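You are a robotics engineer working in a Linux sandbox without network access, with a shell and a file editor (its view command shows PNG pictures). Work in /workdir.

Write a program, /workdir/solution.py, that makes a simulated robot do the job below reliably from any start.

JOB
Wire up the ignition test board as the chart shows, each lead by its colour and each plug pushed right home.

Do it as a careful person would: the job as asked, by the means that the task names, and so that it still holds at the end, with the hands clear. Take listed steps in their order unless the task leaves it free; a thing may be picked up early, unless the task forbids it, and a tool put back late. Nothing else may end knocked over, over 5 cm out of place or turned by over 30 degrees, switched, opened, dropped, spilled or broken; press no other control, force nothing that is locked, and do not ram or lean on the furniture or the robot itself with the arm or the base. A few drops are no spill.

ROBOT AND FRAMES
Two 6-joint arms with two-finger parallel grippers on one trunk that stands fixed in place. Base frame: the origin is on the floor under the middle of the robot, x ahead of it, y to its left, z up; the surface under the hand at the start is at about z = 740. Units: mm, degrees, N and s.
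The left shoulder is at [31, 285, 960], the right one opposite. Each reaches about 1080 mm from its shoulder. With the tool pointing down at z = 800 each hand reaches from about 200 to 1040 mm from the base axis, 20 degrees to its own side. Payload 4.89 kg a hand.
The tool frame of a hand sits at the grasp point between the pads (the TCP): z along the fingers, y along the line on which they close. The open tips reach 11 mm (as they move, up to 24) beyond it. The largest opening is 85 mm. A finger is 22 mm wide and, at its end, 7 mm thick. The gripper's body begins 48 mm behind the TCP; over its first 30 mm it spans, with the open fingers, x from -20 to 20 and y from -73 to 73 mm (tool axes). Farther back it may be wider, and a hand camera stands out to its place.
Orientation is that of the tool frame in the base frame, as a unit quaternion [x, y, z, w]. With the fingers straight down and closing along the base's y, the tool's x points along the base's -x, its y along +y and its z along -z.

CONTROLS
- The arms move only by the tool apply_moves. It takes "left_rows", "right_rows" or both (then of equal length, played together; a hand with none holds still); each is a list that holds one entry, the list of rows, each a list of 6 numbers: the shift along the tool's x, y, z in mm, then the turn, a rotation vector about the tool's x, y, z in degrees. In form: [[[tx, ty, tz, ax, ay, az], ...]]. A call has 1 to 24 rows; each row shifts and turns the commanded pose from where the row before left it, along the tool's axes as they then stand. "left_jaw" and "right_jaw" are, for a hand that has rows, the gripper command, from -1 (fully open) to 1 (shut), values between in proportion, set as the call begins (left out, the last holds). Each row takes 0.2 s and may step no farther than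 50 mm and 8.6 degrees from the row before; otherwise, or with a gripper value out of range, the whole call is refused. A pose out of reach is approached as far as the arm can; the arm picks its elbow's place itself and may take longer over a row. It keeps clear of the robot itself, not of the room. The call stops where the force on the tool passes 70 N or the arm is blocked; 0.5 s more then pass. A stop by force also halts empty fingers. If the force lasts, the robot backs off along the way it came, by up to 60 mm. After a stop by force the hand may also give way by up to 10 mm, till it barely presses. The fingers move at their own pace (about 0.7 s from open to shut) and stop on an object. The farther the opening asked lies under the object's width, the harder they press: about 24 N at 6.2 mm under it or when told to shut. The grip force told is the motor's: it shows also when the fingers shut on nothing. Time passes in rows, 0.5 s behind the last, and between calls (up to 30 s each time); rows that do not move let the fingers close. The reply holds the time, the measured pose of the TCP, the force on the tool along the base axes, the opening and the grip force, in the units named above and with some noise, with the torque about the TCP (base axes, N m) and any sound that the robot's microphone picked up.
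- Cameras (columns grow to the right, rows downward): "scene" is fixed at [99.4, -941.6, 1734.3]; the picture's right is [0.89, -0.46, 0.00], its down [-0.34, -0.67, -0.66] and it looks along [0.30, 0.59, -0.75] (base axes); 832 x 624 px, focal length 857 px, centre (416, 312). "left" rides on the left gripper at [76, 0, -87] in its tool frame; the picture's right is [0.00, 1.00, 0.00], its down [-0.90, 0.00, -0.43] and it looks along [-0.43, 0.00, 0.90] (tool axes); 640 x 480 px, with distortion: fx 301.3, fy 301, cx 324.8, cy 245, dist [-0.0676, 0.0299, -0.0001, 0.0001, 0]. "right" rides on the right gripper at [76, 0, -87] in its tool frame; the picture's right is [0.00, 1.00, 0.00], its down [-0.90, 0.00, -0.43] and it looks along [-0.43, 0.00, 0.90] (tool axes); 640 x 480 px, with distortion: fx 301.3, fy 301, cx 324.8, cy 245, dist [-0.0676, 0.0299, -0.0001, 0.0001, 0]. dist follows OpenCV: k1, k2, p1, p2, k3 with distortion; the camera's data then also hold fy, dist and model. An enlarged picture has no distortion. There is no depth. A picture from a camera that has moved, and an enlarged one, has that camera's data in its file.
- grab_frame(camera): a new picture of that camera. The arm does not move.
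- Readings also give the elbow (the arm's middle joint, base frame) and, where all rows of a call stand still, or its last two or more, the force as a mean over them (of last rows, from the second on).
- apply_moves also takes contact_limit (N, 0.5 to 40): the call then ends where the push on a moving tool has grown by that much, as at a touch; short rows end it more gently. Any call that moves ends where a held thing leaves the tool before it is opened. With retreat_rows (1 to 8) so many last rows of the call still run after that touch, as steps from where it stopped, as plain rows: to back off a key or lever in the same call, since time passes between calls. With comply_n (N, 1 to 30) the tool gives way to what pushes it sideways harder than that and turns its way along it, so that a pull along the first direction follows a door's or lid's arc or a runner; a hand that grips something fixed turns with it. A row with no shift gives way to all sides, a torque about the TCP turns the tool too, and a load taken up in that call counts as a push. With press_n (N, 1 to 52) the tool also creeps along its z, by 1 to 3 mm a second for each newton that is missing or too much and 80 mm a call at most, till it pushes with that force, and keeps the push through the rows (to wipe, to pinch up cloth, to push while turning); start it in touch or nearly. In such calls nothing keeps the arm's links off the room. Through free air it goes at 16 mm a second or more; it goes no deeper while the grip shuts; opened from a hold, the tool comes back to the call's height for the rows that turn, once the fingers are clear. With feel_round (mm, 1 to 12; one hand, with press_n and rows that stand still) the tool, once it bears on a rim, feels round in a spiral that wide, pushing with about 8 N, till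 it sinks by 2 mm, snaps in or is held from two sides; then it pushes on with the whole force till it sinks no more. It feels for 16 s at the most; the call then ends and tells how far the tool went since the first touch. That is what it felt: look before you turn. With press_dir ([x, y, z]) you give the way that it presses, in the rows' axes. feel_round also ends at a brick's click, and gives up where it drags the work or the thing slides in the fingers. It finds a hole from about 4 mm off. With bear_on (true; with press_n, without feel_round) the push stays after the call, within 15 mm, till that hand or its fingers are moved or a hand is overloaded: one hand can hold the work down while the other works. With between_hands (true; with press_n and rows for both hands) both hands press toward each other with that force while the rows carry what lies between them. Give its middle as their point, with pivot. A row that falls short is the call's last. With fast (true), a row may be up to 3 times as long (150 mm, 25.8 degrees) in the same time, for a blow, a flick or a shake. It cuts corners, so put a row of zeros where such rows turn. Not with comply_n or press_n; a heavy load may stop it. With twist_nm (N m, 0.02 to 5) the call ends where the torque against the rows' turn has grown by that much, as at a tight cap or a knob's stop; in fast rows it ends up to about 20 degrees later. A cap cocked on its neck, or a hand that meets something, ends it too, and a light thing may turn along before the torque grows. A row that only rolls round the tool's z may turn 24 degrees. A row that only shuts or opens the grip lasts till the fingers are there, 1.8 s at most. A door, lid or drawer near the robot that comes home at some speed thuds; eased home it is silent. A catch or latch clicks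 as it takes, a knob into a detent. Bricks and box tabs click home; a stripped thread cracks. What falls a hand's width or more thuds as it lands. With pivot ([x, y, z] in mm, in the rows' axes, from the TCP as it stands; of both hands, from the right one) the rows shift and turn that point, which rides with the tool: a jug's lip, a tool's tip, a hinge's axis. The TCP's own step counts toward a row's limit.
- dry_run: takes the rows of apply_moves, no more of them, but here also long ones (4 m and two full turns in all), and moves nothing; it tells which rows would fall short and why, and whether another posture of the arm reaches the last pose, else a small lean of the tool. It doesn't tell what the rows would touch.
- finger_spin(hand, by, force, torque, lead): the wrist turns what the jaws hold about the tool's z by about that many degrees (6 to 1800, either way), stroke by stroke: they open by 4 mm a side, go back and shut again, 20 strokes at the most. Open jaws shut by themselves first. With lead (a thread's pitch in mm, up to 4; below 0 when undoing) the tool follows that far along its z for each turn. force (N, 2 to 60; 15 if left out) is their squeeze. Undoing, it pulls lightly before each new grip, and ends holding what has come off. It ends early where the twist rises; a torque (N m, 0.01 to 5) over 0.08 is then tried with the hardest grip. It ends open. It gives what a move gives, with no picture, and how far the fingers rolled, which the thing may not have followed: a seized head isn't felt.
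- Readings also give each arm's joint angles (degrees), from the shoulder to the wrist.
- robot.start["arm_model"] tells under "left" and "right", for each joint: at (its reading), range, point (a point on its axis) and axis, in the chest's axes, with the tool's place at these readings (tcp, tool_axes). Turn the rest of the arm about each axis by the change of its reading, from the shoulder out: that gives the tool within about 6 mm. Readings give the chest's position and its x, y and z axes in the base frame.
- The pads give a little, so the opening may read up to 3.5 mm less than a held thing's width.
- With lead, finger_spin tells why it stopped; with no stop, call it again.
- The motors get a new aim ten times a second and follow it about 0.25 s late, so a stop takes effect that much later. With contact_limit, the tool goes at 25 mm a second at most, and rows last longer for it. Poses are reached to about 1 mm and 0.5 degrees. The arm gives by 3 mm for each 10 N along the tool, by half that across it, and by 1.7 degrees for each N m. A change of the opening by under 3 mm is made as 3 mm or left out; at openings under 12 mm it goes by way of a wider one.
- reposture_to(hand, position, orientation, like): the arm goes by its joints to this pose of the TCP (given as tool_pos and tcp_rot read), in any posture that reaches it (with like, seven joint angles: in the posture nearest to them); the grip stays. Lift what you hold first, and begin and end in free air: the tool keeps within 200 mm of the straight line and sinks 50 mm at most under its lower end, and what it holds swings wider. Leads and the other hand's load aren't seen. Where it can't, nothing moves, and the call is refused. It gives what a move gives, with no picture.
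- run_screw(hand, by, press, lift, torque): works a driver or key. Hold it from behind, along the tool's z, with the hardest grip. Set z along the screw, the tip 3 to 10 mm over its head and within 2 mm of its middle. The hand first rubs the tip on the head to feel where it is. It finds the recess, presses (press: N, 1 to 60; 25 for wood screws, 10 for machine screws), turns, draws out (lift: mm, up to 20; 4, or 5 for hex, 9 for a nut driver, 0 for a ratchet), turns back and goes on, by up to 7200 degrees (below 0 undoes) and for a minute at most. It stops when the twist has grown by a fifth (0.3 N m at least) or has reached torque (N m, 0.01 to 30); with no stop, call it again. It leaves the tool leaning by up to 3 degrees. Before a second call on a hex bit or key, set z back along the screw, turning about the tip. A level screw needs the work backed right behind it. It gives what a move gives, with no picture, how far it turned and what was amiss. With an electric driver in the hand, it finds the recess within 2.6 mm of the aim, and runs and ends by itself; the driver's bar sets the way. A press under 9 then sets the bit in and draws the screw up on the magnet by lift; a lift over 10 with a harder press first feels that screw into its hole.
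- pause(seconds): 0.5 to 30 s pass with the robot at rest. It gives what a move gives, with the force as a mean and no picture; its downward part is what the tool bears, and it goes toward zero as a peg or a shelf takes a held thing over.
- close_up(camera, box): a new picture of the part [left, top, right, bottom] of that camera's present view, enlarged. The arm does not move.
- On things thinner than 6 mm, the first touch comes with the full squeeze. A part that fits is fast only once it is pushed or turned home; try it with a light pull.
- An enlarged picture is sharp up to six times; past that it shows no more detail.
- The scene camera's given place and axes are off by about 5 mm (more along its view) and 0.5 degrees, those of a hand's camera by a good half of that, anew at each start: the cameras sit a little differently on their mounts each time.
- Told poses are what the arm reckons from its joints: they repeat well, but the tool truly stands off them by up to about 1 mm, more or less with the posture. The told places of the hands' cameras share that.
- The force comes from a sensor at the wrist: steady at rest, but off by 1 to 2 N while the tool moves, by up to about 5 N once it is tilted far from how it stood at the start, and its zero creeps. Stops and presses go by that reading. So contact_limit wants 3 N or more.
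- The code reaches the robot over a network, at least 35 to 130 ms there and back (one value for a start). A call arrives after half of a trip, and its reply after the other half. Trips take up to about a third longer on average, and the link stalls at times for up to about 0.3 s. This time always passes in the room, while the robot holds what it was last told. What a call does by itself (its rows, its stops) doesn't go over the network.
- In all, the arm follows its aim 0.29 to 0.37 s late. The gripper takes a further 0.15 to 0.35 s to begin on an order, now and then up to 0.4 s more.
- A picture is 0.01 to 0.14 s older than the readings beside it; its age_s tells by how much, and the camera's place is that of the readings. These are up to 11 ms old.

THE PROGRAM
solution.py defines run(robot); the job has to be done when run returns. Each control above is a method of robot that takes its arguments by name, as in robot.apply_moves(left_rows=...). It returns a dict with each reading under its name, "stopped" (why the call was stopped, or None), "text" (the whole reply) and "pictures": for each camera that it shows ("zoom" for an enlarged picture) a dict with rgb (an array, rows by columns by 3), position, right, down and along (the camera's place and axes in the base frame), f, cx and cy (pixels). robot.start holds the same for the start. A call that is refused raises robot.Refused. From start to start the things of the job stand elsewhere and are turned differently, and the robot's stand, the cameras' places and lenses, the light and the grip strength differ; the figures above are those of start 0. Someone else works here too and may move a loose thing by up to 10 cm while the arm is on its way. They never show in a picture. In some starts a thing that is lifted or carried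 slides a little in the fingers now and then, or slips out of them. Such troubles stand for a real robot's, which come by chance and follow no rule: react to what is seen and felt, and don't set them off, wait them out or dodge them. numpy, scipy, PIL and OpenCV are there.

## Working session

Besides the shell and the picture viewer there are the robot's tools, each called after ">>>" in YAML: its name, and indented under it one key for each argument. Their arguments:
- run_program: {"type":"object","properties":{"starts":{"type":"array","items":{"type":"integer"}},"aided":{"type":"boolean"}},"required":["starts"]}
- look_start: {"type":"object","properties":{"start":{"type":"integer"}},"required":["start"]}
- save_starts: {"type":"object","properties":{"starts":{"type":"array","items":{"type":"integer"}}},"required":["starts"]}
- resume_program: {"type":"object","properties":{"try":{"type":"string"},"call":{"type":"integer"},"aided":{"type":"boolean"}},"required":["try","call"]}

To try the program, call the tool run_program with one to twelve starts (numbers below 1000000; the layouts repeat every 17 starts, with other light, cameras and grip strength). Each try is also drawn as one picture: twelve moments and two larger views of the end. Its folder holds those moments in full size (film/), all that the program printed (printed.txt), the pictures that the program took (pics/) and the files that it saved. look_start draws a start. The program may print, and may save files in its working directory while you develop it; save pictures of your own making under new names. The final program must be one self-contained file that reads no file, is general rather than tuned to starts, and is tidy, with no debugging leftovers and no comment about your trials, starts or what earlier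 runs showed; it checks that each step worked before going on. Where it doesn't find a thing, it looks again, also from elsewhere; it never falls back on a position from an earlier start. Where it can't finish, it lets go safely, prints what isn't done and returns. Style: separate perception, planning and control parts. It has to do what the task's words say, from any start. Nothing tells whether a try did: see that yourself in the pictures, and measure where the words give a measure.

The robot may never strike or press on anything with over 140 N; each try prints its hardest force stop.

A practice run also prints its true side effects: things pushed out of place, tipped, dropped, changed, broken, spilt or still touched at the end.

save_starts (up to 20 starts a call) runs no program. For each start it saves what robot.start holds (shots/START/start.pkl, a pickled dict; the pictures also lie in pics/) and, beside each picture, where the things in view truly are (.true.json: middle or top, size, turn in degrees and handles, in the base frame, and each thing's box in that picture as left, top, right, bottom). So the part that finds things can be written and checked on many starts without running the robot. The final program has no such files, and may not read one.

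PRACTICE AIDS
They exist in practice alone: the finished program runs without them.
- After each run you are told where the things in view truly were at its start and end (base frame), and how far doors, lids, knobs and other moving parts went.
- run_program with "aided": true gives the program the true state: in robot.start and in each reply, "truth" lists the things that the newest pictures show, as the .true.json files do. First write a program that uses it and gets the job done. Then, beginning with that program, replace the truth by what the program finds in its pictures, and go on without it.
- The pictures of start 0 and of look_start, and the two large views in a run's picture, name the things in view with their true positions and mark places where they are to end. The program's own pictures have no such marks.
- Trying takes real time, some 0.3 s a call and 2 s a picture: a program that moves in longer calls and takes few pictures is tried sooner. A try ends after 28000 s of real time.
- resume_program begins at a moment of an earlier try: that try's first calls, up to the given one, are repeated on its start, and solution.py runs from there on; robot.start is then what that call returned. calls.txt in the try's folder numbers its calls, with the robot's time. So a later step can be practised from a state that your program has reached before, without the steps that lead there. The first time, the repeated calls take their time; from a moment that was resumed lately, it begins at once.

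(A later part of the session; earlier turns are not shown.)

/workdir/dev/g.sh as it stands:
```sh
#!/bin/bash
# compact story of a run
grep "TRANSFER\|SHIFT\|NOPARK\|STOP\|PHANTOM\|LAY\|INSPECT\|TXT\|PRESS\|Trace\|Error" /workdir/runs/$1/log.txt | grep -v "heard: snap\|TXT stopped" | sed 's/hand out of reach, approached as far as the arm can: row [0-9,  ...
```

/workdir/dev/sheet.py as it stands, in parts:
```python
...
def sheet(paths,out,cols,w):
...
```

```bash
cd /workdir && for s in 1 14 3; do echo "=== $s"; dev/g.sh 011_start$s; done
```

```text
=== 1
[31 t52 p15] TRANSFER red [ 581. -137.6 6.6] yaw-75 tilt-0 s0.58 REGULATOR DC c0.31 left 45 -15 => True
[70 t195 p27] TRANSFER red [ 355.4 -130.8 6.6] yaw155 tilt0 s0.53 BATTERY PLUS c0.00 right 45 -30 => True
[107 t263 p40] SHIFT blue [ 279.3 -160.8 -19.8] open 25 to [ 339.3 -230. -17.8] yaw82>72 cost0.54
[122 t303 p43] TRANSFER blue [ 46.7 -128.5 6.6] yaw74 tilt0 s0.58 CDI PULSE c0.29 left 45 0 => True
[160 t373 p55] TRANSFER blue [ 307.6 -174.2 6.5] yaw-158 tilt-0 s0.61 STATOR PULSE c0.00 right 45 0 => True
[198 t445 p67] SHIFT green [321.1 -89.6 -19.8] open 25 to [ 291.1 -158. -17.8] yaw-88>-76 cost0.39
[212 t478 p70] TRANSFER green [588.9 -79.9 6.6] yaw-73 tilt0 s0.54 STATOR CHARGE c0.18 right 45 0 => True
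[248 t546 p82] TRANSFER green [ 274.6 -153.6 6.6] yaw179 tilt0 s0.57 REGULATOR AC c0.00 right 45 0 => True
[283 t607 p94] SHIFT black [ 132.2 -121.1 -19.8] open 16 to [ 193.1 -173.8 -17.8] yaw80>71 cost0.53
[300 t644 p99] SHIFT yellow [ 218.4 -115.9 -19.8] open 25 to [ 278.4 -206. -17.8] yaw84>72 cost0.65
[314 t680 p102] SHIFT black [ 206. -166.8 -15.4] open 16 to [ 260.7 -183.7 -13.4] yaw78>89 cost0.67
[330 t712 p107] TRANSFER black [ 28.4 -135.1 6.6] yaw88 tilt0 s0.49 CDI KEY c1.89 right 45 0 => False
[348 t748 p114] TRANSFER black [ 28.5 -135.4 6.7] yaw88 tilt1 s0.50 CDI KEY c1.89 right 45 0 => False
[366 t784 p121] TRANSFER black [ 28.7 -136. 6.6] yaw86 tilt0 s0.49 CDI KEY c1.89 right 45 0 => False
[382 t820 p126] SHIFT yellow [ 274.3 -203. -16.3] open 16 to [ 330.8 -209.8 -14.5] yaw66>74 cost0.86
[413 t894 p133] TRANSFER yellow [ 196.9 -171.5 6.9] yaw-107 tilt2 s0.36 COIL IN c1.32 left 45 30 => False
[430 t924 p139] TRANSFER yellow [ 443. -233.5 8.9] yaw-108 tilt-6 s0.58 COIL IN c2.92 left 45 30 => False
[444 t949 p144] TRANSFER yellow [ 445.7 -234.4 6.6] yaw-108 tilt0 s0.58 COIL IN c2.92 left 45 30 => False
[460 t974 p151] SHIFT black [ 366.1 -192. -19.8] open 16 to [ 422.4 -191.5 -17.8] yaw66>77 cost0.74
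[478 t1015 p156] TRANSFER black [ 493. -217.5 6.6] yaw-105 tilt-0 s0.55 SWITCH OFF c1.82 left 45 0
[519 t1090 p165] PRESS_DOWN -51.9/-1/o19 -4.0/0/o19 -4.8/3/o7 -4.8/3/o7 -3.7/21/o8 -3.5/26/o8 -3.2/31/o10 -4.6/3/o2 -3.4/0/o2 => True
[530 t1105 p171] SHIFT black [ 212.2 -124.1 -19.8] open 16 to [ 229.4 -136.4 -17.8] yaw-29>-12 cost0.26
[545 t1132 p175] SHIFT black [255.8 -59.2 17.9] open 16 to [297.6 -64.1 19.9] yaw0>-5 cost0.51
[560 t1160 p179] SHIFT black [293. -59.6 19.9] open 16 to [294.4 -62.8 21.8] yaw3>17 cost0.51
[575 t1187 p183] TRANSFER black [ 244.7 -169.3 6.6] yaw177 tilt0 s0.50 CDI KEY c1.60 left 45 0 => False
[590 t1210 p189] TRANSFER black [ 245.4 -169.2 6.7] yaw-179 tilt1 s0.48 CDI KEY c1.60 left 45 0 => False
[605 t1233 p195] TRANSFER black [ 245.5 -169.1 6.6] yaw-178 tilt0 s0.51 CDI KEY c1.60 left 45 0 => False
[620 t1256 p201] TRANSFER black [ 245.5 -169.1 6.6] yaw-177 tilt0 s0.49 CDI KEY c1.60 left 45 0 => False
[635 t1279 p207] TRANSFER black [ 245.6 -169.3 7.3] yaw-178 tilt-3 s0.47 CDI KEY c1.60 left 38 0 => False
[650 t1306 p212] TRANSFER yellow [ 444.7 -194. 6.7] yaw-150 tilt0 s0.46 CDI COIL c1.29 left 45 0 => True
[686 t1371 p224] SHIFT yellow [197.2 -54.1 23.9] open 16 to [112.1 -83.3 23.8] yaw32>68 cost0.48
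[700 t1402 p227] SHIFT yellow [190.9 -92.5 -4.3] open 16 to [ 137. -126.4 -6. ] yaw-25>16 cost0.30
[714 t1430 p230] SHIFT yellow [125.8 -64.4 8. ] open 16 to [ 77.7 -86.3 8.9] yaw11>21 cost0.41
[728 t1458 p233] TRANSFER yellow [ 115.4 -153.1 8.4] yaw174 tilt9 s0.46 COIL IN c0.00 left 45 30 => False
[742 t1480 p238] TRANSFER yellow [ 116.2 -153.5 7.4] yaw171 tilt4 s0.45 COIL IN c1.60 left 45 30 => False
[756 t1502 p243] TRANSFER yellow [ 115.1 -153.6 7.2] yaw175 tilt3 s0.45 COIL IN c1.60 left 45 30 => False
[770 t1523 p248] TRANSFER yellow [ 116.1 -153.8 8.1] yaw173 tilt7 s0.47 COIL IN c1.60 left 45 30 => False
[784 t1544 p253] TRANSFER yellow [ 116.7 -153.9 7.4] yaw171 tilt4 s0.48 COIL IN c1.60 left 45 30 => False
[798 t1565 p258] TRANSFER yellow [84.1 10.3 52. ] yaw7 tilt-4 s0.45 COIL IN c0.00 left 45 45 => False
[811 t1591 p263] TRANSFER yellow [ 117. -154.1 8. ] yaw172 tilt7 s0.47 COIL IN c1.60 left 45 30 => False
[837 t1634 p268] PRESS_DOWN -51.2/0/o20 -4.0/-0/o20 -4.0/-0/o7 -4.0/-0/o7 1.1/10/o7* 1.2/15/o7 1.3/20/o7 1.4/26/o7 0.8/2/o7 2
[851 t1655 p274] INSPECT []
=== 14
[30 t48 p15] TRANSFER green [659.4 -88.1 6.7] yaw-77 tilt0 s0.58 REGULATOR AC c0.19 left 45 0 => True
[70 t157 p27] TRANSFER green [ 345. -150.1 6.7] yaw169 tilt0 s0.59 STATOR CHARGE c0.00 right 45 0 => True
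[118 t241 p44] TRANSFER black [ -48. -190. 6.7] yaw100 tilt0 s0.52 CDI KEY c0.18 right 45 15 => True
[157 t316 p57] TRANSFER black [ 248.2 -126.5 6.7] yaw-106 tilt0 s0.48 SWITCH OFF c1.00 left 45 0 => True
[196 t386 p69] SHIFT blue [ 233.7 -103.8 -19.6] open 25 to [ 353.7 -158. -17.6] yaw37>-44 cost1.89
[241 t499 p78] TRANSFER blue [ 430.8 -183.6 6.7] yaw-168 tilt-0 s0.55 STATOR PULSE c1.89 right 45 0 => True
[280 t572 p90] SHIFT blue [228.2 -27. 52.8] open 16 to [ 280.8 -121. 53.4] yaw18>32 cost0.65
[294 t603 p93] SHIFT blue [222.3 -24.1 61.1] open 16 to [ 273.5 -118.4 61.3] yaw14>29 cost0.68
[308 t634 p96] SHIFT blue [224. -20.3 64.1] open 16 to [ 274.1 -114.2 64.4] yaw6>22 cost0.67
[322 t665 p99] SHIFT blue [224.1 -23.5 65.7] open 16 to [ 275.6 -118.2 66.3] yaw15>29 cost0.70
[336 t697 p102] SHIFT blue [218.3 -27.1 37.5] open 16 to [ 271.8 -124.2 36.7] yaw12>26 cost0.57
[350 t726 p105] SHIFT blue [235.7 68.1 37.5] open 16 to [277.7 -22.8 36.8] yaw-18>3 cost0.81
[364 t758 p108] SHIFT blue [278.7 -43. 3.3] open 16 to [262.4 -67.9 4.8] yaw-67>-21 cost0.69
[379 t793 p111] SHIFT RAKE [ 90.2 -60. -18.8] open 0 to [ 90.2 -134.3 -17. ] yaw0>0 cost5.00
[394 t824 p114] SHIFT yellow [294.1 -94.2 -19.6] open 16 to [ 228. -182.8 -17.6] yaw-61>-84 cost0.85
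[408 t858 p117] TRANSFER blue [110.7 39.4 69.5] yaw42 tilt43 s0.59 CDI PULSE c0.00 left 45 0 => False
[416 t878 p121] TRANSFER yellow [ 302.2 -173. 7.3] yaw-86 tilt1 s0.54 CDI COIL c0.18 left 45 0 => True
[452 t941 p133] TRANSFER yellow [ -19.1 -153.1 7.2] yaw167 tilt2 s0.46 COIL IN c0.00 left 45 45 => True
[494 t1011 p145] SHIFT red [411.2 -70.3 -19.6] open 16 to [ 430.4 -154. -17.6] yaw-80>-54 cost1.06
[509 t1046 p148] TRANSFER red [588.4 -68.4 6.7] yaw-63 tilt0 s0.55 REGULATOR DC c0.64 right 45 -15 => True
[546 t1111 p160] SHIFT red [ 321.4 -100.7 -19.6] open 25 to [ 381.4 -158. -17.6] yaw-40>-37 cost0.19
[560 t1140 p163] TRANSFER red [ 379. -155.9 6.8] yaw165 tilt0 s0.56 BATTERY PLUS c0.00 right 45 -30 => True
[597 t1202 p175] SHIFT RAKE [184.6 -60.3 -18.8] open 0 to [ 184.6 -134.6 -17. ] yaw0>0 cost5.00
[612 t1231 p178] SHIFT blue [162.1 -89.2 -19.6] open 25 to [ 222.1 -158. -17.6] yaw-71>-34 cost0.29
[626 t1261 p181] TRANSFER blue [ 218.7 -155.7 6.8] yaw147 tilt0 s0.59 CDI PULSE c0.00 left 45 0 => True
[670 t1338 p191] STOP (left hand): the held thing left the tool
[672 t1342 p191] PRESS_DOWN -51.9/-0/o19 -3.0/-1/o19 -4.3/-0/o19 -4.3/-0/o8 -4.3/-0/o8 0.8/12/o8 0.5/19/o2 0.6/26/o2 0.1/-0/o
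[694 t1371 p201] INSPECT []
=== 3
[30 t48 p15] TRANSFER blue [ -30.3 -193.6 7.1] yaw102 tilt-2 s0.54 CDI PULSE c0.23 right 45 0 => True
[69 t162 p27] TRANSFER blue [ 298.9 -143.4 7.2] yaw-141 tilt2 s0.53 STATOR PULSE c0.00 right 45 0 => True
[111 t238 p41] SHIFT black [ 181.1 -106. -19.6] open 25 to [ 211.1 -158. -17.6] yaw-82>-93 cost0.36
[128 t278 p46] TRANSFER black [ -95.7 -135.9 6.8] yaw91 tilt0 s0.50 CDI KEY c0.18 right 45 15 => True
[169 t357 p59] TRANSFER black [ 230.5 -155.4 7.3] yaw180 tilt-1 s0.38 SWITCH OFF c0.00 left 45 0 => True
[206 t422 p72] TRANSFER red [ 597.8 -250. 6.9] yaw-101 tilt-1 s0.66 REGULATOR DC c0.28 right 45 60 => True
[242 t488 p84] TRANSFER red [ 355.7 -152.4 7. ] yaw162 tilt2 s0.54 BATTERY PLUS c0.00 right 45 -30 => True
[277 t547 p97] SHIFT yellow [ 32.4 -65. -19.6] open 16 to [ -24.8 -132.2 -17.6] yaw81>88 cost0.71
[292 t584 p100] TRANSFER yellow [234.4 -75. 9.3] yaw-72 tilt13 s0.42 CDI COIL c0.20 left 45 0 => True
[333 t656 p112] TRANSFER yellow [ -78.8 -121.6 8. ] yaw152 tilt6 s0.43 COIL IN c0.00 right 45 30 => True
[373 t728 p124] SHIFT green [707.5 -45.9 -19.6] open 25 to [ 647.5 -134. -17.6] yaw-86>-105 cost2.60
[387 t761 p127] SHIFT green [394.1 -72.9 -19.6] open 16 to [ 425.1 -155.9 -17.6] yaw72>87 cost0.57
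[401 t793 p130] TRANSFER green [ 660.4 -135.6 6.7] yaw-121 tilt0 s0.57 REGULATOR AC c0.18 left 45 0 => True
[442 t870 p142] TRANSFER green [ 364. -147.1 6.7] yaw177 tilt0 s0.59 STATOR CHARGE c0.00 right 45 0 => True
[488 t948 p152] PRESS_DOWN -51.4/-0/o19 -3.9/-1/o19 -3.9/-1/o6 -3.9/-1/o6 0.2/14/o7 0.3/20/o7 0.5/28/o7 -0.1/2/o6 1.0/-1/o22 
[510 t978 p162] INSPECT []
```

```bash
cd /workdir && for s in 4 6 7 10 12; do echo "=== $s"; dev/g.sh 011_start$s; tail -1 runs/011_start$s/log.txt; done; ls runs/011_start16 runs/011_start2; cat runs/011_start16/printed.txt | tail -5
```

```text
=== 4
[30 t126 p15] TRANSFER green [ 606.9 -209.3 5.9] yaw-96 tilt-0 s0.65 REGULATOR AC c0.40 right 45 60 => True
[70 t199 p29] TRANSFER green [ 309.7 -161.2 9.7] yaw166 tilt21 s0.58 STATOR CHARGE c0.00 right 45 0 => True
[108 t265 p41] TRANSFER red [367.9 -92.9 6.2] yaw74 tilt-2 s0.51 REGULATOR DC c0.51 right 45 -15 => True
[145 t334 p53] SHIFT red [ 648.3 -122.4 -20.5] open 16 to [ 584.7 -121.8 -18.5] yaw10>15 cost0.26
[159 t365 p56] TRANSFER red [ 588.6 -140.3 5.9] yaw157 tilt0 s0.50 BATTERY PLUS c0.00 right 52 -30 => False
[173 t390 p61] TRANSFER red [570.9 3.5 77.6] yaw-54 tilt48 s0.53 BATTERY PLUS c0.00 right 52 45 => False
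[181 t410 p65] SHIFT red [ 607.1 -109.5 -20.5] open 16 to [ 546.3 -124.1 -18.5] yaw-33>18 cost0.30
[195 t443 p68] TRANSFER red [ 555.4 -160.8 6. ] yaw-174 tilt1 s0.57 BATTERY PLUS c0.00 left 45 -45 => True
[273 t564 p92] TRANSFER black [ -5.5 -109.2 5.8] yaw90 tilt0 s0.49 CDI KEY c0.50 left 45 0 => True
[313 t634 p105] TRANSFER black [ 308.8 -123.4 6.4] yaw-151 tilt1 s0.54 SWITCH OFF c0.00 left 45 0 => True
[350 t697 p117] TRANSFER yellow [ 53.9 -144.5 5.9] yaw84 tilt-0 s0.51 CDI COIL c0.35 left 45 0 => True
[387 t764 p129] TRANSFER yellow [ 261.8 -144.6 6.4] yaw-150 tilt3 s0.50 COIL IN c0.00 left 45 15 => True
[422 t824 p141] TRANSFER blue [ -82.5 -251.9 5.9] yaw95 tilt-0 s0.74 CDI PULSE c0.53 left 45 30 => True
[465 t894 p155] TRANSFER blue [ 248. -179.1 6.1] yaw179 tilt-0 s0.65 STATOR PULSE c0.00 right 45 0 => True
[517 t984 p174] INSPECT []
[518 t988 p174] cpu 150
=== 6
[30 t39 p15] TRANSFER red [ 697.3 -162.3 5.2] yaw-86 tilt-0 s0.64 REGULATOR DC c0.21 left 45 -30 => True
[69 t160 p27] TRANSFER red [ 386.4 -143.3 5.7] yaw163 tilt3 s0.59 BATTERY PLUS c0.41 right 45 -30 => True
[103 t224 p39] SHIFT black [ 190.8 -109.7 -21.3] open 25 to [ 340.8 -206. -19.3] yaw-86>-210 cost0.88
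[122 t274 p44] SHIFT green [ 425.3 -110.1 -21.3] open 25 to [ 425.3 -182. -19.3] yaw-79>-65 cost0.82
[136 t309 p47] TRANSFER black [467. 16.5 51.4] yaw58 tilt33 s0.29 SWITCH OFF c0.24 left 45 0 => False
[147 t337 p52] SHIFT green [ 425.2 -182.5 -21.3] open 25 to [ 395.2 -182. -19.3] yaw-67>-67 cost0.45
[175 t404 p58] TRANSFER green [660.6 -70.9 5. ] yaw-57 tilt-0 s0.59 REGULATOR AC c0.52 right 45 0 => True
[218 t477 p72] TRANSFER green [ 390.1 -186.5 5.1] yaw-178 tilt0 s0.63 STATOR CHARGE c0.00 right 45 0 => True
[255 t538 p86] PHANTOM black [407.4 -88.2 94.2] yaw123 tilt-35 s0.27
[256 t538 p87] TRANSFER yellow [ 51. -194.5 5.1] yaw93 tilt-0 s0.55 COIL IN c0.24 right 45 45 => True
[296 t618 p99] TRANSFER yellow [24.1 45.6 45. ] yaw-22 tilt53 s0.48 CDI COIL c0.00 left 52 0 => False
[307 t640 p104] TRANSFER blue [240.4 -84. 6.8] yaw-88 tilt8 s0.48 CDI PULSE c0.86 left 45 0 => True
[343 t704 p116] TRANSFER blue [ 42.4 -165.3 5.6] yaw165 tilt2 s0.60 STATOR PULSE c0.00 right 45 0 => True
[380 t772 p128] TRANSFER yellow [57.6 10.8 80.8] yaw-105 tilt-5 s0.38 CDI COIL c0.00 left 45 0 => False
[402 t808 p136] SHIFT yellow [195.5 -82.4 -9.3] open 16 to [ 108.3 -135.1 -11. ] yaw40>33 cost0.41
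[416 t840 p139] TRANSFER yellow [ 121.3 -158.3 6.3] yaw-176 tilt6 s0.49 CDI COIL c0.00 left 45 0 => True
[452 t896 p153] TRANSFER black [ 111. -116.5 5. ] yaw109 tilt0 s0.50 SWITCH OFF c0.23 left 45 0 => True
[493 t963 p166] TRANSFER black [ 341.1 -181. 5.5] yaw167 tilt2 s0.57 CDI KEY c0.00 left 45 0 => True
[547 t1048 p185] INSPECT []
[548 t1051 p185] cpu 177
=== 7
[32 t40 p17] TRANSFER blue [123.4 -3.5 91.8] yaw-26 tilt58 s0.61 STATOR PULSE c0.24 right 45 0 => False
[42 t115 p21] TRANSFER black [ 19.1 -180.7 5.1] yaw80 tilt-0 s0.57 CDI KEY c0.30 right 45 15 => True
[85 t202 p34] TRANSFER black [ 278.5 -161.2 5.1] yaw-154 tilt-0 s0.54 SWITCH OFF c0.00 left 45 0 => True
[120 t268 p46] TRANSFER red [ 629.9 -211.4 5.1] yaw-101 tilt0 s0.62 REGULATOR DC c0.30 right 45 60 => True
[159 t340 p58] SHIFT red [ 352.2 -106.4 -21.3] open 16 to [ 415.5 -131.3 -19.3] yaw-31>-38 cost0.25
[173 t373 p61] TRANSFER red [ 392. -168.6 5.3] yaw-175 tilt1 s0.58 BATTERY PLUS c0.00 right 45 -30 => True
[209 t438 p73] TRANSFER yellow [ 309.9 -114.9 5.6] yaw-90 tilt2 s0.42 CDI COIL c0.68 left 45 0 => True
[246 t508 p85] TRANSFER yellow [ 56.8 101.5 63.7] yaw-58 tilt19 s0.45 COIL IN c0.00 left 45 30 => False
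[260 t538 p92] SHIFT yellow [ -32.6 -113.5 -21.3] open 25 to [ -10. -134. -19.3] yaw-18>-35 cost0.53
[290 t611 p98] TRANSFER yellow [28.6 17.5 65.3] yaw154 tilt43 s0.48 COIL IN c0.00 left 45 30 => False
[307 t638 p104] TRANSFER yellow [ -10. -135.1 7.2] yaw168 tilt8 s0.44 COIL IN c0.00 right 45 30 => True
[348 t714 p116] SHIFT green [333.3 -78.4 -21.3] open 16 to [ 272.3 -145.5 -19.3] yaw75>94 cost0.69
[363 t752 p119] TRANSFER green [512.9 -88.1 5.1] yaw-75 tilt0 s0.57 STATOR CHARGE c0.22 right 45 0 => True
[402 t825 p131] TRANSFER green [ 213.7 -134. 5.6] yaw152 tilt3 s0.57 REGULATOR AC c0.00 right 45 0 => True
[442 t897 p143] TRANSFER blue [-131.8 -132.8 5.2] yaw80 tilt-1 s0.55 CDI PULSE c1.02 right 45 0 => True
[480 t967 p153] NOPARK right [407.6 135. 862.1]
[486 t982 p155] TRANSFER blue [551.5 37.1 83.6] yaw-81 tilt26 s0.33 STATOR PULSE c0.00 right 45 0 => False
[495 t1001 p159] TRANSFER blue [ 203.1 -181.9 5.1] yaw171 tilt0 s0.65 STATOR PULSE c0.00 right 45 0 => True
[549 t1090 p178] INSPECT []
[550 t1095 p178] cpu 171
=== 10
[30 t48 p15] TRANSFER blue [120. 32.7 79.8] yaw41 tilt40 s0.63 CDI PULSE c0.66 left 45 0 => False
[39 t70 p19] TRANSFER blue [ 377.1 -142.2 7.4] yaw-93 tilt-0 s0.59 CDI PULSE c0.57 left 45 0 => True
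[77 t205 p31] TRANSFER blue [137.9 -8. 95.3] yaw-32 tilt47 s0.59 STATOR PULSE c0.00 right 45 0 => False
[87 t233 p35] SHIFT blue [ 62.9 -80.2 -14.8] open 16 to [ 128.8 -116. -13.9] yaw-28>-32 cost0.31
[101 t266 p38] TRANSFER blue [ 104.5 -155.8 7.2] yaw-172 tilt0 s0.55 STATOR PULSE c0.00 right 45 0 => True
[138 t338 p50] TRANSFER green [ 320.9 -246.7 7.1] yaw114 tilt0 s0.63 REGULATOR AC c0.77 right 45 0 => True
[175 t403 p62] TRANSFER green [ 613.9 -101.2 7.4] yaw-144 tilt-1 s0.52 STATOR CHARGE c0.00 right 45 0 => True
[209 t464 p74] TRANSFER red [ 468.3 -128.4 7.2] yaw92 tilt-0 s0.54 BATTERY PLUS c0.79 right 45 -30 => True
[251 t534 p88] TRANSFER red [ 785.8 -106.7 7.1] yaw-152 tilt0 s0.56 REGULATOR DC c0.00 right 45 60 => True
[287 t593 p102] PHANTOM black [628.7 11.2 69.9] yaw-45 tilt27 s0.27
[288 t593 p103] SHIFT black [550.8 -3.2 54. ] open 16 to [ 433. -212.2 -11.6] yaw-72>-111 cost1.66
[304 t642 p107] SHIFT black [551.2 -3.2 52.5] open 16 to [ 433.4 -212. -12.1] yaw-68>-107 cost1.66
[320 t688 p111] SHIFT black [549.6 -4.7 55.3] open 16 to [ 431.6 -210. -8.2] yaw-66>-107 cost1.72
[336 t734 p115] TRANSFER black [ 162. -111.6 7.2] yaw-83 tilt-0 s0.43 SWITCH OFF c2.60 left 45 0 => True
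[378 t808 p129] SHIFT black [456. -12.1 72.3] open 16 to [ 337. -128.1 29.5] yaw-55>-138 cost0.83
[395 t858 p132] SHIFT black [ 43.7 -69.3 -11.5] open 16 to [ 156.8 -133.2 -12.4] yaw-69>-39 cost0.55
[411 t895 p136] TRANSFER black [ 132.5 -162.1 7.2] yaw176 tilt0 s0.53 CDI KEY c0.00 left 45 0 => True
[449 t959 p148] SHIFT yellow [ 7.9 -71.5 -19.2] open 16 to [ 20.5 -148.1 -17.2] yaw47>103 cost0.63
[463 t991 p151] TRANSFER yellow [287. -75.2 7.2] yaw-70 tilt-0 s0.46 CDI COIL c0.18 left 45 0 => True
[500 t1055 p163] TRANSFER yellow [ 71.2 -14.5 98.9] yaw-45 tilt40 s0.50 COIL IN c0.00 left 45 30 => False
[508 t1072 p167] TRANSFER yellow [ -29.4 -147.5 7.9] yaw168 tilt4 s0.48 COIL IN c0.00 right 45 30 => True
[565 t1168 p186] INSPECT []
[566 t1171 p186] cpu 162
=== 12
[32 t40 p17] TRANSFER green [372.2 -94.3 5.8] yaw82 tilt-1 s0.52 STATOR CHARGE c0.20 right 45 0 => True
[70 t158 p29] TRANSFER green [ 579.5 -106.3 5.5] yaw-137 tilt0 s0.51 REGULATOR AC c0.00 right 45 0 => True
[106 t226 p41] TRANSFER red [ 326.8 -215.2 5.4] yaw86 tilt0 s0.63 REGULATOR DC c0.27 right 45 0 => True
[144 t298 p53] TRANSFER red [ 627.4 -185.8 5.5] yaw-162 tilt0 s0.54 BATTERY PLUS c0.00 right 45 0 => True
[183 t368 p65] TRANSFER yellow [ 77.9 -150.3 5.4] yaw82 tilt0 s0.33 CDI COIL c1.00 left 45 0 => False
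[203 t406 p72] TRANSFER black [ 266.5 -198.1 7.4] yaw-108 tilt10 s0.54 CDI KEY c0.34 left 45 0 => True
[240 t472 p85] TRANSFER black [ -33.5 -108.9 5.4] yaw148 tilt0 s0.41 SWITCH OFF c0.00 left 45 0 => True
[279 t540 p97] TRANSFER blue [ -74. -213.7 5.8] yaw96 tilt-2 s0.56 CDI PULSE c0.33 left 45 0 => True
[321 t611 p111] TRANSFER blue [ 263.8 -176. 6. ] yaw-171 tilt2 s0.58 STATOR PULSE c0.00 right 45 0 => True
[360 t681 p123] TRANSFER yellow [ 342.9 -154.5 6.5] yaw-88 tilt3 s0.48 CDI COIL c0.60 left 45 0 => True
[400 t754 p135] TRANSFER yellow [ -10.8 -141.4 6.1] yaw177 tilt0 s0.44 COIL IN c0.00 left 45 0 => True
[450 t835 p154] INSPECT []
[451 t838 p154] cpu 149
runs/011_start16:
calls.txt
film
film.png
pics
printed.txt
solution.py

runs/011_start2:
pics
printed.txt
solution.py
```

```bash
cd /workdir && sed -n 1,22p runs/011_start7/log.txt | cut -c1-200; ls runs/011_start7/pics | head -50; cat dev/sheet.py dev/cam.py
```

```text
[24 t32 p12]   ends yellow [ 309.2 -115.5    6.3] yaw-85 tilt1 s0.43 w31 | yellow [  -2.2 -120.     5.1] yaw87 tilt-0 s0.43 w31
[24 t32 p12]   ends black [  19.1 -180.9    5.1] yaw80 tilt-0 s0.60 w31 | black [ 323.9 -230.7    5.7] yaw-98 tilt-0 s0.56 w31
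[24 t32 p12]   ends blue [ 173.8 -186.1    6. ] yaw-99 tilt2 s0.60 w31 | blue [-131.5 -132.9    5.1] yaw80 tilt-0 s0.54 w31
[24 t32 p12]   ends green [579.9 -78.4   5.5] yaw-89 tilt-2 s0.52 w31 | green [271.3 -72.1   5.9] yaw90 tilt0 s0.48 w31
[24 t32 p12]   ends red [ 629.7 -211.6    5.1] yaw-101 tilt-0 s0.63 w31 | red [ 327.1 -150.8    5.8] yaw77 tilt-0 s0.52 w31
[24 t32 p12] board True Board(origin=array([481. , 299.5, 785. ]), yaw=np.float64(0.10267970171220756)) [(array([4.8, 3.7, 0.9]), array([ 0.1, -0. ,  0.1])), (array([-1.1, -0.7, -6.2]), array([0.1, 0.
[30 t40 p15]   ends yellow [  -2.5 -119.6    5.4] yaw92 tilt1 s0.46 w31 | yellow [ 309.8 -115.8    5.2] yaw-87 tilt1 s0.43 w31
[30 t40 p15]   ends black [ 324.2 -231.1    5.2] yaw-98 tilt-1 s0.60 w31 | black [  19.  -181.     5.1] yaw80 tilt0 s0.59 w31
[30 t40 p15]   ends blue [ 173.6 -186.3    5.5] yaw-99 tilt1 s0.61 w31 | blue [123.4  -3.5  91.8] yaw-26 tilt58 s0.61 w31
[30 t40 p15]   ends green [578.9 -79.2   6.3] yaw-93 tilt-5 s0.64 w31 | green [271.9 -71.5   5.7] yaw86 tilt-1 s0.48 w31
[30 t40 p15]   old  red [ 629.7 -211.6    5.1] yaw-101 tilt-0 s0.63 w31 | red [ 327.1 -150.8    5.8] yaw77 tilt-0 s0.52 w31
[31 t40 p16]   track black [250.4 -25.  746.2] yaw-98 tilt-1 s0.84 d [-0.1  0.1 -0. ]  err[ 0.5 -1.   0.2] truetilt0
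[32 t40 p17]   track black [300.3 281.2 746.1] yaw81 tilt0 s0.80 d [0.3 0.9 0. ]  err[0.2 1.1 0. ] truetilt0
[32 t40 p17] TRANSFER blue [123.4  -3.5  91.8] yaw-26 tilt58 s0.61 STATOR PULSE c0.24 right 45 0
[35 t100 p18]   track blue [477.7 176.1 832.8] yaw-4 tilt58 s0.00 d [ 0. -0.  0.]  err[186.9  54.9  81.7] truetilt0
[35 t100 p18] TRANSFER -> False
[35 t100 p18]   stepped {'blue': 1} 112
[35 t100 p18]   nogo left [404.3 225.8 960.9] 0 -10 at [ 379.6  520.4 1029.9]
[42 t115 p21]   ends yellow [ 309.7 -115.     6.3] yaw-92 tilt6 s0.42 w31 | yellow [  -2.2 -119.8    5.4] yaw92 tilt2 s0.42 w31
[42 t115 p21]   ends black [ 324.2 -230.9    5.2] yaw-99 tilt-1 s0.59 w31 | black [  19.1 -180.7    5.1] yaw80 tilt-0 s0.57 w31
[42 t115 p21]   ends blue [ 173.9 -186.1    5.2] yaw-100 tilt0 s0.61 w31 | blue [-131.6 -132.8    5.3] yaw79 tilt-1 s0.52 w31
[42 t115 p21]   ends green [562.9 -79.7  12.4] yaw-85 tilt31 s0.55 w31 | green [272.2 -72.2   5.1] yaw93 tilt0 s0.49 w31
000_left.json
000_left.png
000_right.json
000_right.png
000_scene.json
000_scene.png
002_left.json
002_left.png
004_right.json
004_right.png
007_left.json
007_left.png
009_left.json
009_left.png
012_left.json
012_left.png
014_left.json
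014_left.png
016_left.json
016_left.png
019_right.json
019_right.png
021_right.json
021_right.png
024_right.json
024_right.png
026_right.json
026_right.png
028_right.json
028_right.png
031_left.json
031_left.png
033_left.json
033_left.png
036_left.json
036_left.png
037_zoom.json
037_zoom.png
039_zoom.json
039_zoom.png
044_zoom.json
044_zoom.png
048_left.json
048_left.png
051_left.json
051_left.png
053_left.json
053_left.png
057_zoom.json
057_zoom.png
import cv2, numpy as np, sys
def sheet(paths,out,cols,w):
    ims=[]
    for p in paths:
        im=cv2.imread(p) if isinstance(p,str) else p
        im=cv2.resize(im,(w,int(im.shape[0]*w/im.shape[1])),interpolation=cv2.INTER_AREA)
        if isinstance(p,str): cv2.putText(im,p[-34:],(3,12),0,0.4,(0,255,255),1)
        ims.append(im)
    h=max(i.shape[0] for i in ims)
    ims=[np.pad(i,((0,h-i.shape[0]),(0,0),(0,0))) for i in ims]
    while len(ims)%cols: ims.append(np.zeros_like(ims[0]))
    cv2.imwrite(out,np.vstack([np.hstack(ims[i:i+cols]) for i in range(0,len(ims),cols)]))
if __name__=='__main__':
    sheet(sys.argv[4:],sys.argv[1],int(sys.argv[2]),int(sys.argv[3]))
import json,cv2,numpy as np
def load(p):
    d=json.load(open(p.replace('.png','.json')))
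    d={k:(np.array(v,float) if isinstance(v,list) else v) for k,v in d.items()}
    d['rgb']=cv2.imread(p)[:,:,::-1].copy()
    return d
def K(c): return np.array([[c['f'],0,c['cx']],[0,c.get('fy',c['f']),c['cy']],[0,0,1]])
def rays(c,uv):
    uv=np.asarray(uv,float).reshape(-1,1,2)
    n=cv2.undistortPointsIter(uv,K(c),c.get('dist',np.zeros(5)),None,None,(3,30,1e-9)).reshape(-1,2) if hasattr(cv2,'undistortPointsIter') else cv2.undistortPoints(uv,K(c),c.get('dist',np.zeros(5))).reshape(-1,2)
    d=n[:,:1]*c['right']+n[:,1:]*c['down']+c['along']
    return d/np.linalg.norm(d,axis=1,keepdims=True)
def onz(c,uv,z):
    d=rays(c,uv); return c['position']+d*((z-c['position'][2])/d[:,2:])
def proj(c,P):
    q=(np.asarray(P,float).reshape(-1,3)-c['position'])@np.c_[c['right'],c['down'],c['along']]
    return cv2.projectPoints(q,np.zeros(3),np.zeros(3),K(c),c.get('dist',np.zeros(5)))[0].reshape(-1,2)
def tri(obs):
    A=np.zeros((3,3));b=np.zeros(3)
    for c,uv in obs:
        d=rays(c,uv)[0];M=np.eye(3)-np.outer(d,d);A+=M;b+=M@c['position']
    return np.linalg.solve(A,b)
```

```bash
cd /workdir && python dev/sheet.py dev/s1.png 2 640 runs/011_start7/pics/0{31,33,36}_left.png runs/011_start7/pics/044_zoom.png
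```

```text
(no output)
```

View /workdir/dev/s1.png

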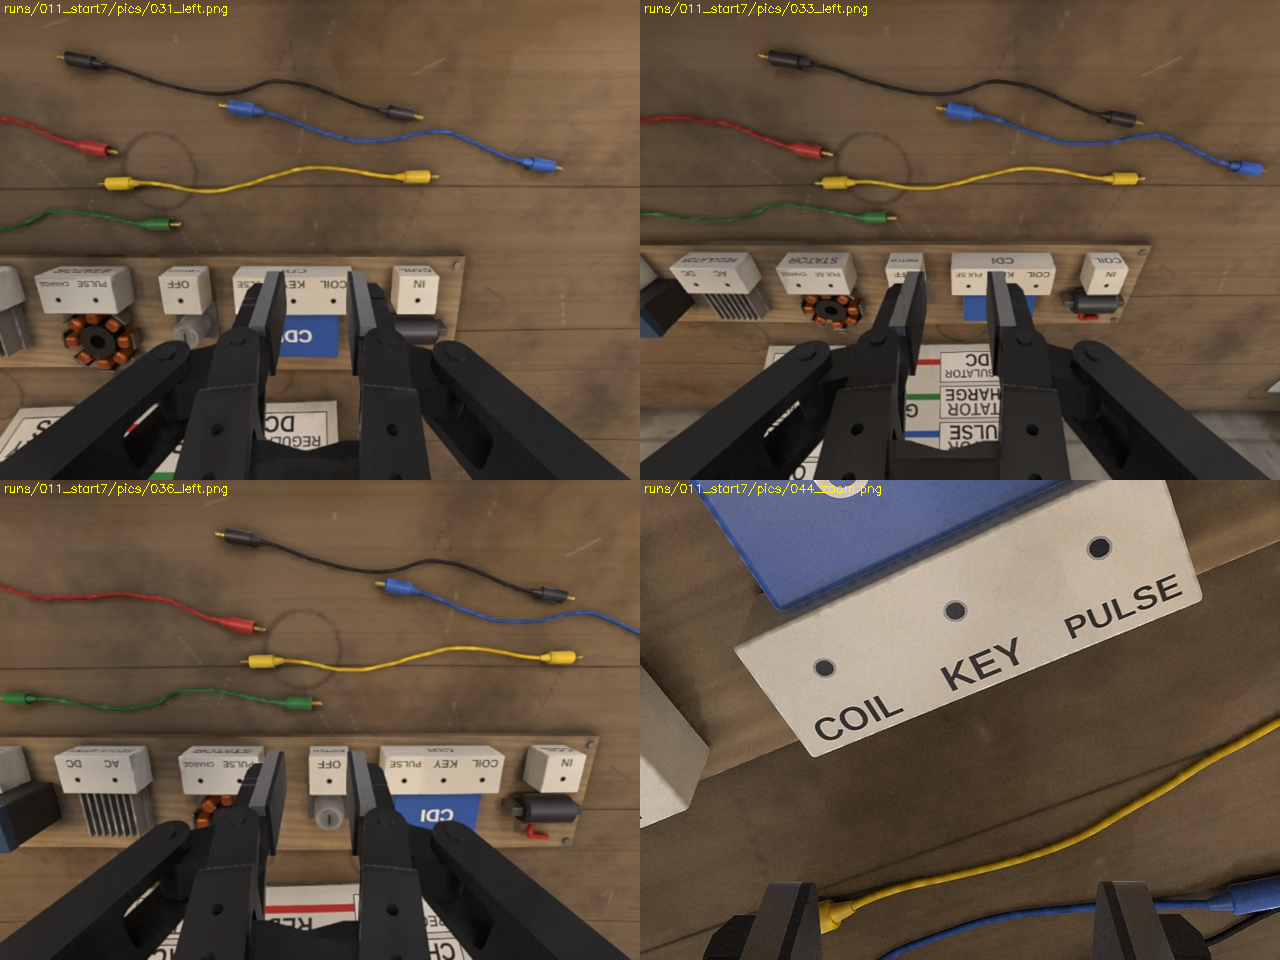

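```bash
cd /workdir && cat > dev/pics.py <<'E'
import sys,glob,pickle,os
sys.path.insert(0,'/workdir/dev')
from sheet import sheet
def picfiles(run):
    fs=sorted(f for f in glob.glob(f'/workdir/runs/{run}/pics/*.png') if not os.path.basename(f).startswith('000_'))
    return sorted(fs,key=lambda f:int(os.path.basename(f).split('_')[0]))
if __name__=='__main__':
    fs=picfiles(sys.argv[1]); sheet([fs[int(p)-1] for p in sys.argv[4:]],'/workdir/dev/s1.png',int(sys.argv[2]),int(sys.argv[3]))
E
grep -n "t7[1-4][0-9] \|t118[0-9] \|t119[0-9] \|t14[89][0-9] " runs/011_start1/log.txt | cut -c1-170 | head -50; python dev/pics.py 011_start1 3 480 104 108 109 182 184 185 237 239 240
```

```text
143:[328 t712 p105]   ends yellow [ 329.1 -229.     6.6] yaw-116 tilt0 s0.53 w31 | yellow [  39.8 -120.3    7.8] yaw52 tilt6 s0.46 w31 COV
144:[328 t712 p105]   ends black [  28.4 -135.1    6.6] yaw88 tilt0 s0.49 w31 COV | black [ 323.5 -213.1    6.6] yaw-115 tilt0 s0.43 w31
145:[329 t712 p106]   track black [347.2 272.1 746.1] yaw90 tilt0 s0.73 d [ 0.9  0.3 -0. ]  err[0.1 1.1 0. ] truetilt0
146:[330 t712 p107]   track black [268.4 -23.5 746.1] yaw-117 tilt0 s0.74 d [ 0.4 -0.4 -0. ]  err[0.7 1.1 0. ] truetilt0
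147:[330 t712 p107] TRANSFER black [  28.4 -135.1    6.6] yaw88 tilt0 s0.49 CDI KEY c1.89 right 45 0
148:[333 t725 p108]   track black [347.5 270.6 746. ] yaw90 tilt0 s0.71 d [ 1.3 -1.3 -0. ]  err[ 0.6 -0.4 -0. ] truetilt0
149:[335 t728 p109]   track black [347.1 270.5 746. ] yaw89 tilt0 s0.67 d [-0.4 -0.  -0. ]  err[ 0.2 -0.5 -0.1] truetilt0
150:[337 t731 p109]   pick None open 25.9 grip 0.0 z 776.5
151:[339 t734 p109] TRANSFER -> False
152:[339 t734 p109]   stepped {'red': 0, 'blue': 0, 'green': 0, 'black': 1, 'yellow': 0} 134
153:[339 t734 p109]   nogo left [404.3 199.3 960.9] 0 -10 at [ 382.6  519.9 1030.1]
154:[346 t748 p112]   ends yellow [ 328.4 -230.2    6.8] yaw-117 tilt1 s0.52 w31 | yellow [  39.4 -121.     7.7] yaw54 tilt6 s0.47 w31 COV
155:[346 t748 p112]   ends black [  28.5 -135.4    6.7] yaw88 tilt1 s0.50 w24 COV | black [ 323.8 -213.3    6.6] yaw-116 tilt0 s0.50 w29
156:[347 t748 p113]   track black [347.  271.8 746.1] yaw90 tilt1 s0.70 d [ 1.1  0.  -0. ]  err[1.  0.8 0.1] truetilt0
157:[348 t748 p114]   track black [268.7 -23.9 746. ] yaw-117 tilt0 s0.76 d [ 0.9 -0.4 -0. ]  err[ 0.9  0.8 -0. ] truetilt0
158:[348 t748 p114] TRANSFER black [  28.5 -135.4    6.7] yaw88 tilt1 s0.50 CDI KEY c1.89 right 45 0
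251:[568 t1180 p179]   stepped {'red': 0, 'blue': 0, 'green': 0, 'black': 0, 'yellow': 3} 165
252:[574 t1187 p182]   ends yellow [ 443.8 -194.3    6.7] yaw-151 tilt1 s0.49 w31 | yellow [ 232.3 -155.7    8.2] yaw138 tilt8 s0.45 w31 COV
253:[574 t1187 p182]   ends black [ 244.7 -169.3    6.6] yaw177 tilt0 s0.50 w41 COV
254:[575 t1187 p183]   track black [311.7  55.5 746. ] yaw177 tilt0 s0.75 d [-0.1 -0.1 -0. ]  err[-0.3 -0.2 -0. ] truetilt0
255:[575 t1187 p183] TRANSFER black [ 244.7 -169.3    6.6] yaw177 tilt0 s0.50 CDI KEY c1.60 left 45 0
256:[577 t1193 p184]   track black [310.3  55.3 745.7] yaw177 tilt0 s0.66 d [-1.5 -0.3 -0.3]  err[-1.6 -0.4 -0.3] truetilt0
257:[579 t1195 p185]   track black [310.3  55.2 745.5] yaw176 tilt0 s0.59 d [-0.1 -0.1 -0.2]  err[-1.7 -0.4 -0.5] truetilt0
258:[581 t1199 p185]   pick None open 25.5 grip 0.1 z 776.4
334:[742 t1480 p238]   ends yellow [ 116.2 -153.5    7.4] yaw171 tilt4 s0.45 w41 COV
335:[742 t1480 p238]   ends black [ 129.9 -142.3    6.6] yaw-151 tilt0 s0.40 w41 COV
336:[742 t1480 p238] TRANSFER yellow [ 116.2 -153.5    7.4] yaw171 tilt4 s0.45 COIL IN c1.60 left 45 30
337:[744 t1485 p239]   track yellow [327.7 184.8 747. ] yaw173 tilt6 s0.79 d [-0.   0.8  0.1]  err[-1.2  0.5  0.4] truetilt2
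338:[746 t1488 p240]   track yellow [327.5 184.8 747. ] yaw173 tilt6 s0.83 d [-0.2 -0.   0. ]  err[-1.4  0.5  0.4] truetilt2
339:[748 t1491 p240]   pick None open 26.2 grip 0.0 z 777.1
340:[750 t1494 p240] TRANSFER -> False
341:[750 t1494 p240]   stepped {'red': 0, 'blue': 0, 'green': 0, 'black': 5, 'yellow': 2} 188
```

View /workdir/dev/s1.png

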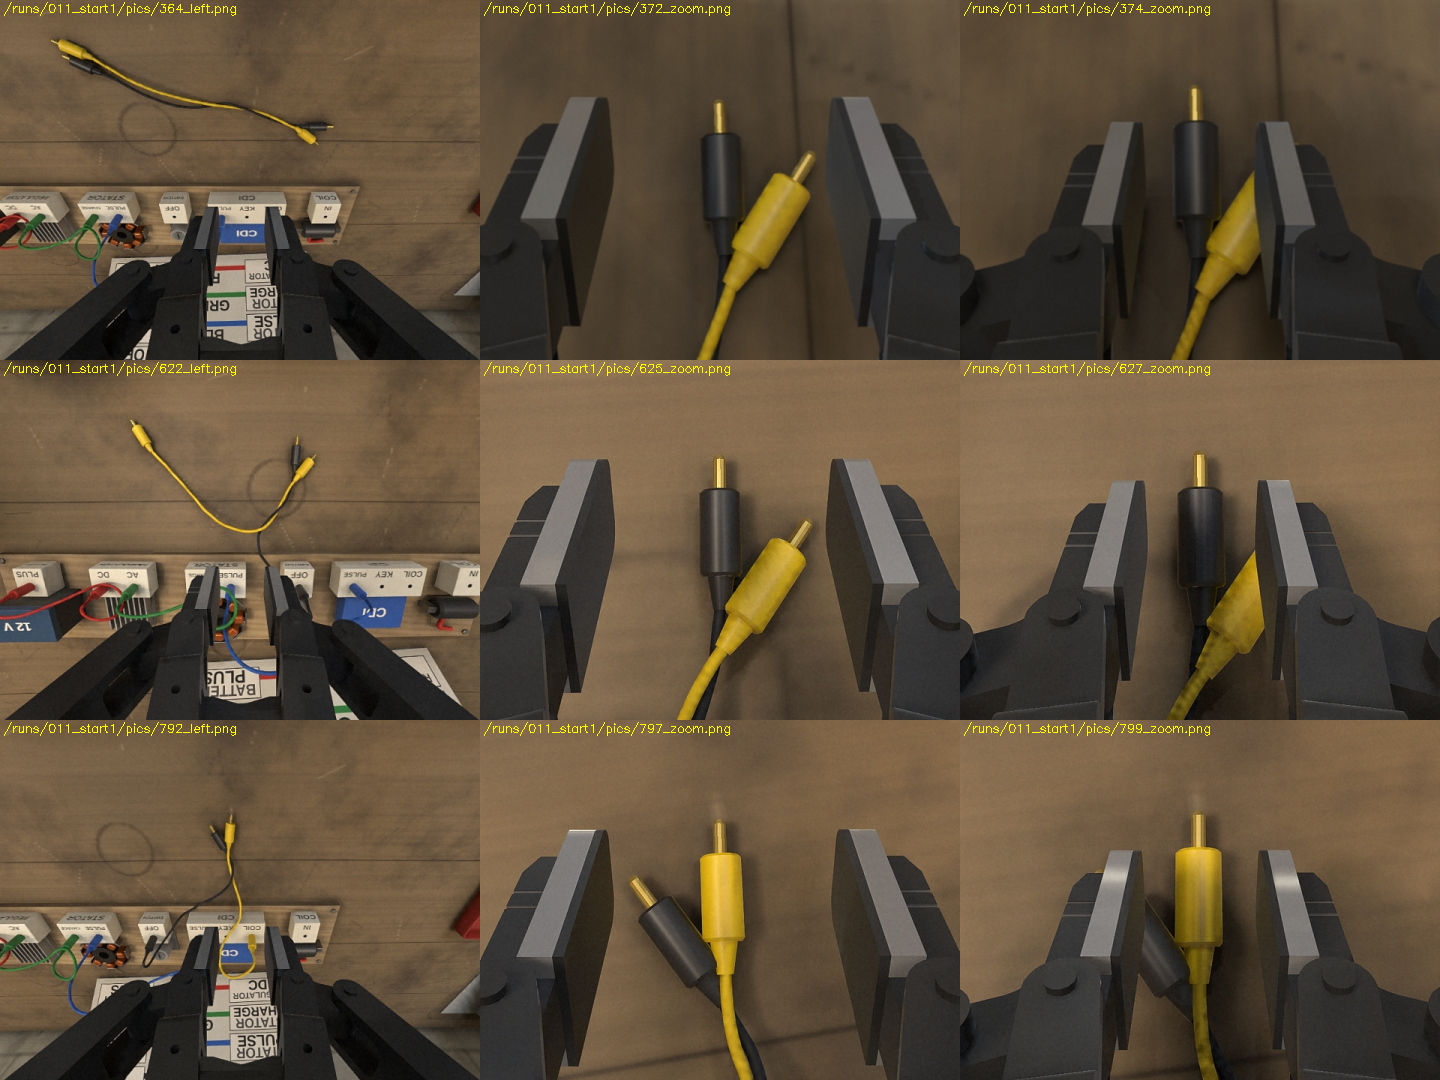

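```bash
cd /workdir && sed -n 118,142p runs/011_start1/log.txt | cut -c1-170; python dev/pics.py 011_start1 3 500 5 67 92 96 97 100 101 103 104
```

```text
[255 t559 p85]   track green [327.2  26.2 746.1] yaw178 tilt3 s0.82 d [-0.2  0.2  0.1]  err[-0.8  0.4 -0.1] truetilt0
[257 t562 p85]   pick (array([-3.1,  0. , 24.1]), 45) open 12.2 grip 33.0 z 766.0
[262 t573 p87]   held green [ 480.5 -160.2  825.2] yaw156 tilt88 s0.71 d [-0.3 -0.  -0.6] dtip [-1.2  0.4 -0.6]  err[-0.7 -0.1 -1.8] truetilt87
[262 t573 p87]   watch True offs [('right', array([-0.1, -0.2, -0.2])), ('left', array([-0.2, -0.5,  0.8]))] -110 43
[265 t576 p89]   held green [ 480.6 -160.4  810.9] yaw74 tilt89 s0.71 d [-0.2 -0.1  0.2] dtip [-0.1 -0.2  0.2]  err[-0.4 -0.3 -1.1] truetilt89
[265 t576 p89]   line_up True miss [-0.4 -0.3  3.5]
[269 t585 p89]   TXT heard: snap
[270 t587 p89]   push True -1.6/0 5.3/4 7.7/14 11.9/12* 11.9/18 F [-2.   2.1 17.7]
[275 t592 p91]   standing green -1.0  err[ 0.1  0.1 -0.5] truetilt89
[277 t599 p91] TRANSFER -> True
[277 t599 p91]   stepped {'red': 0, 'blue': 0, 'green': 0} 125
[283 t607 p94]   ends yellow [ 219.5 -115.5    6.8] yaw-95 tilt1 s0.49 w31 COV | yellow [-87.9 -86.8   6.6] yaw85 tilt-0 s0.47 w31 COV
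[283 t607 p94]   ends black [ 163.  -124.5    6.6] yaw-93 tilt-0 s0.56 w31 COV | black [-142.  -103.6    6.6] yaw84 tilt-0 s0.51 w29
[283 t607 p94] SHIFT black [ 132.2 -121.1  -19.8] open 16 to [ 193.1 -173.8  -17.8] yaw80>71 cost0.53
[292 t635 p94]   stepped {'red': 0, 'blue': 0, 'green': 0, 'black': 0} 127
[298 t644 p97]   ends yellow [ 218.4 -115.9    6.6] yaw-96 tilt0 s0.49 w31 | yellow [-79.4 -92.3   7.2] yaw71 tilt3 s0.44 w31 COV
[298 t644 p97]   ends black [ 221.  -181.4    6.5] yaw-103 tilt-0 s0.55 w31 | black [ -79.1 -107.5    6.6] yaw82 tilt0 s0.53 w31 COV
[299 t644 p98]   track black [300.2  78.8 746. ] yaw-104 tilt-0 s0.80 d [ 0.3 -0.5  0. ]  err[0.7 0.9 0. ] truetilt0
[300 t644 p99]   track black [374.5 379.5 746.1] yaw83 tilt0 s0.67 d [ 0.7  0.2 -0. ]  err[0.3 0.5 0.1] truetilt0
[300 t644 p99] SHIFT yellow [ 218.4 -115.9  -19.8] open 25 to [ 278.4 -206.   -17.8] yaw84>72 cost0.65
[308 t670 p99]   stepped {'red': 0, 'blue': 0, 'green': 0, 'black': 0, 'yellow': 0} 130
[314 t680 p102]   ends yellow [ 271.6 -213.8    6.7] yaw-120 tilt1 s0.50 w31 | yellow [ -12.7 -103.8    7.2] yaw64 tilt3 s0.45 w31 COV
[314 t680 p102]   ends black [ -15.7 -118.7    6.6] yaw83 tilt0 s0.53 w26 COV | black [ 279.1 -202.9    6.6] yaw-114 tilt0 s0.50 w31
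[314 t680 p102] SHIFT black [ 206.  -166.8  -15.4] open 16 to [ 260.7 -183.7  -13.4] yaw78>89 cost0.67
[322 t703 p102]   stepped {'red': 0, 'blue': 0, 'green': 0, 'black': 0, 'yellow': 0} 132
```

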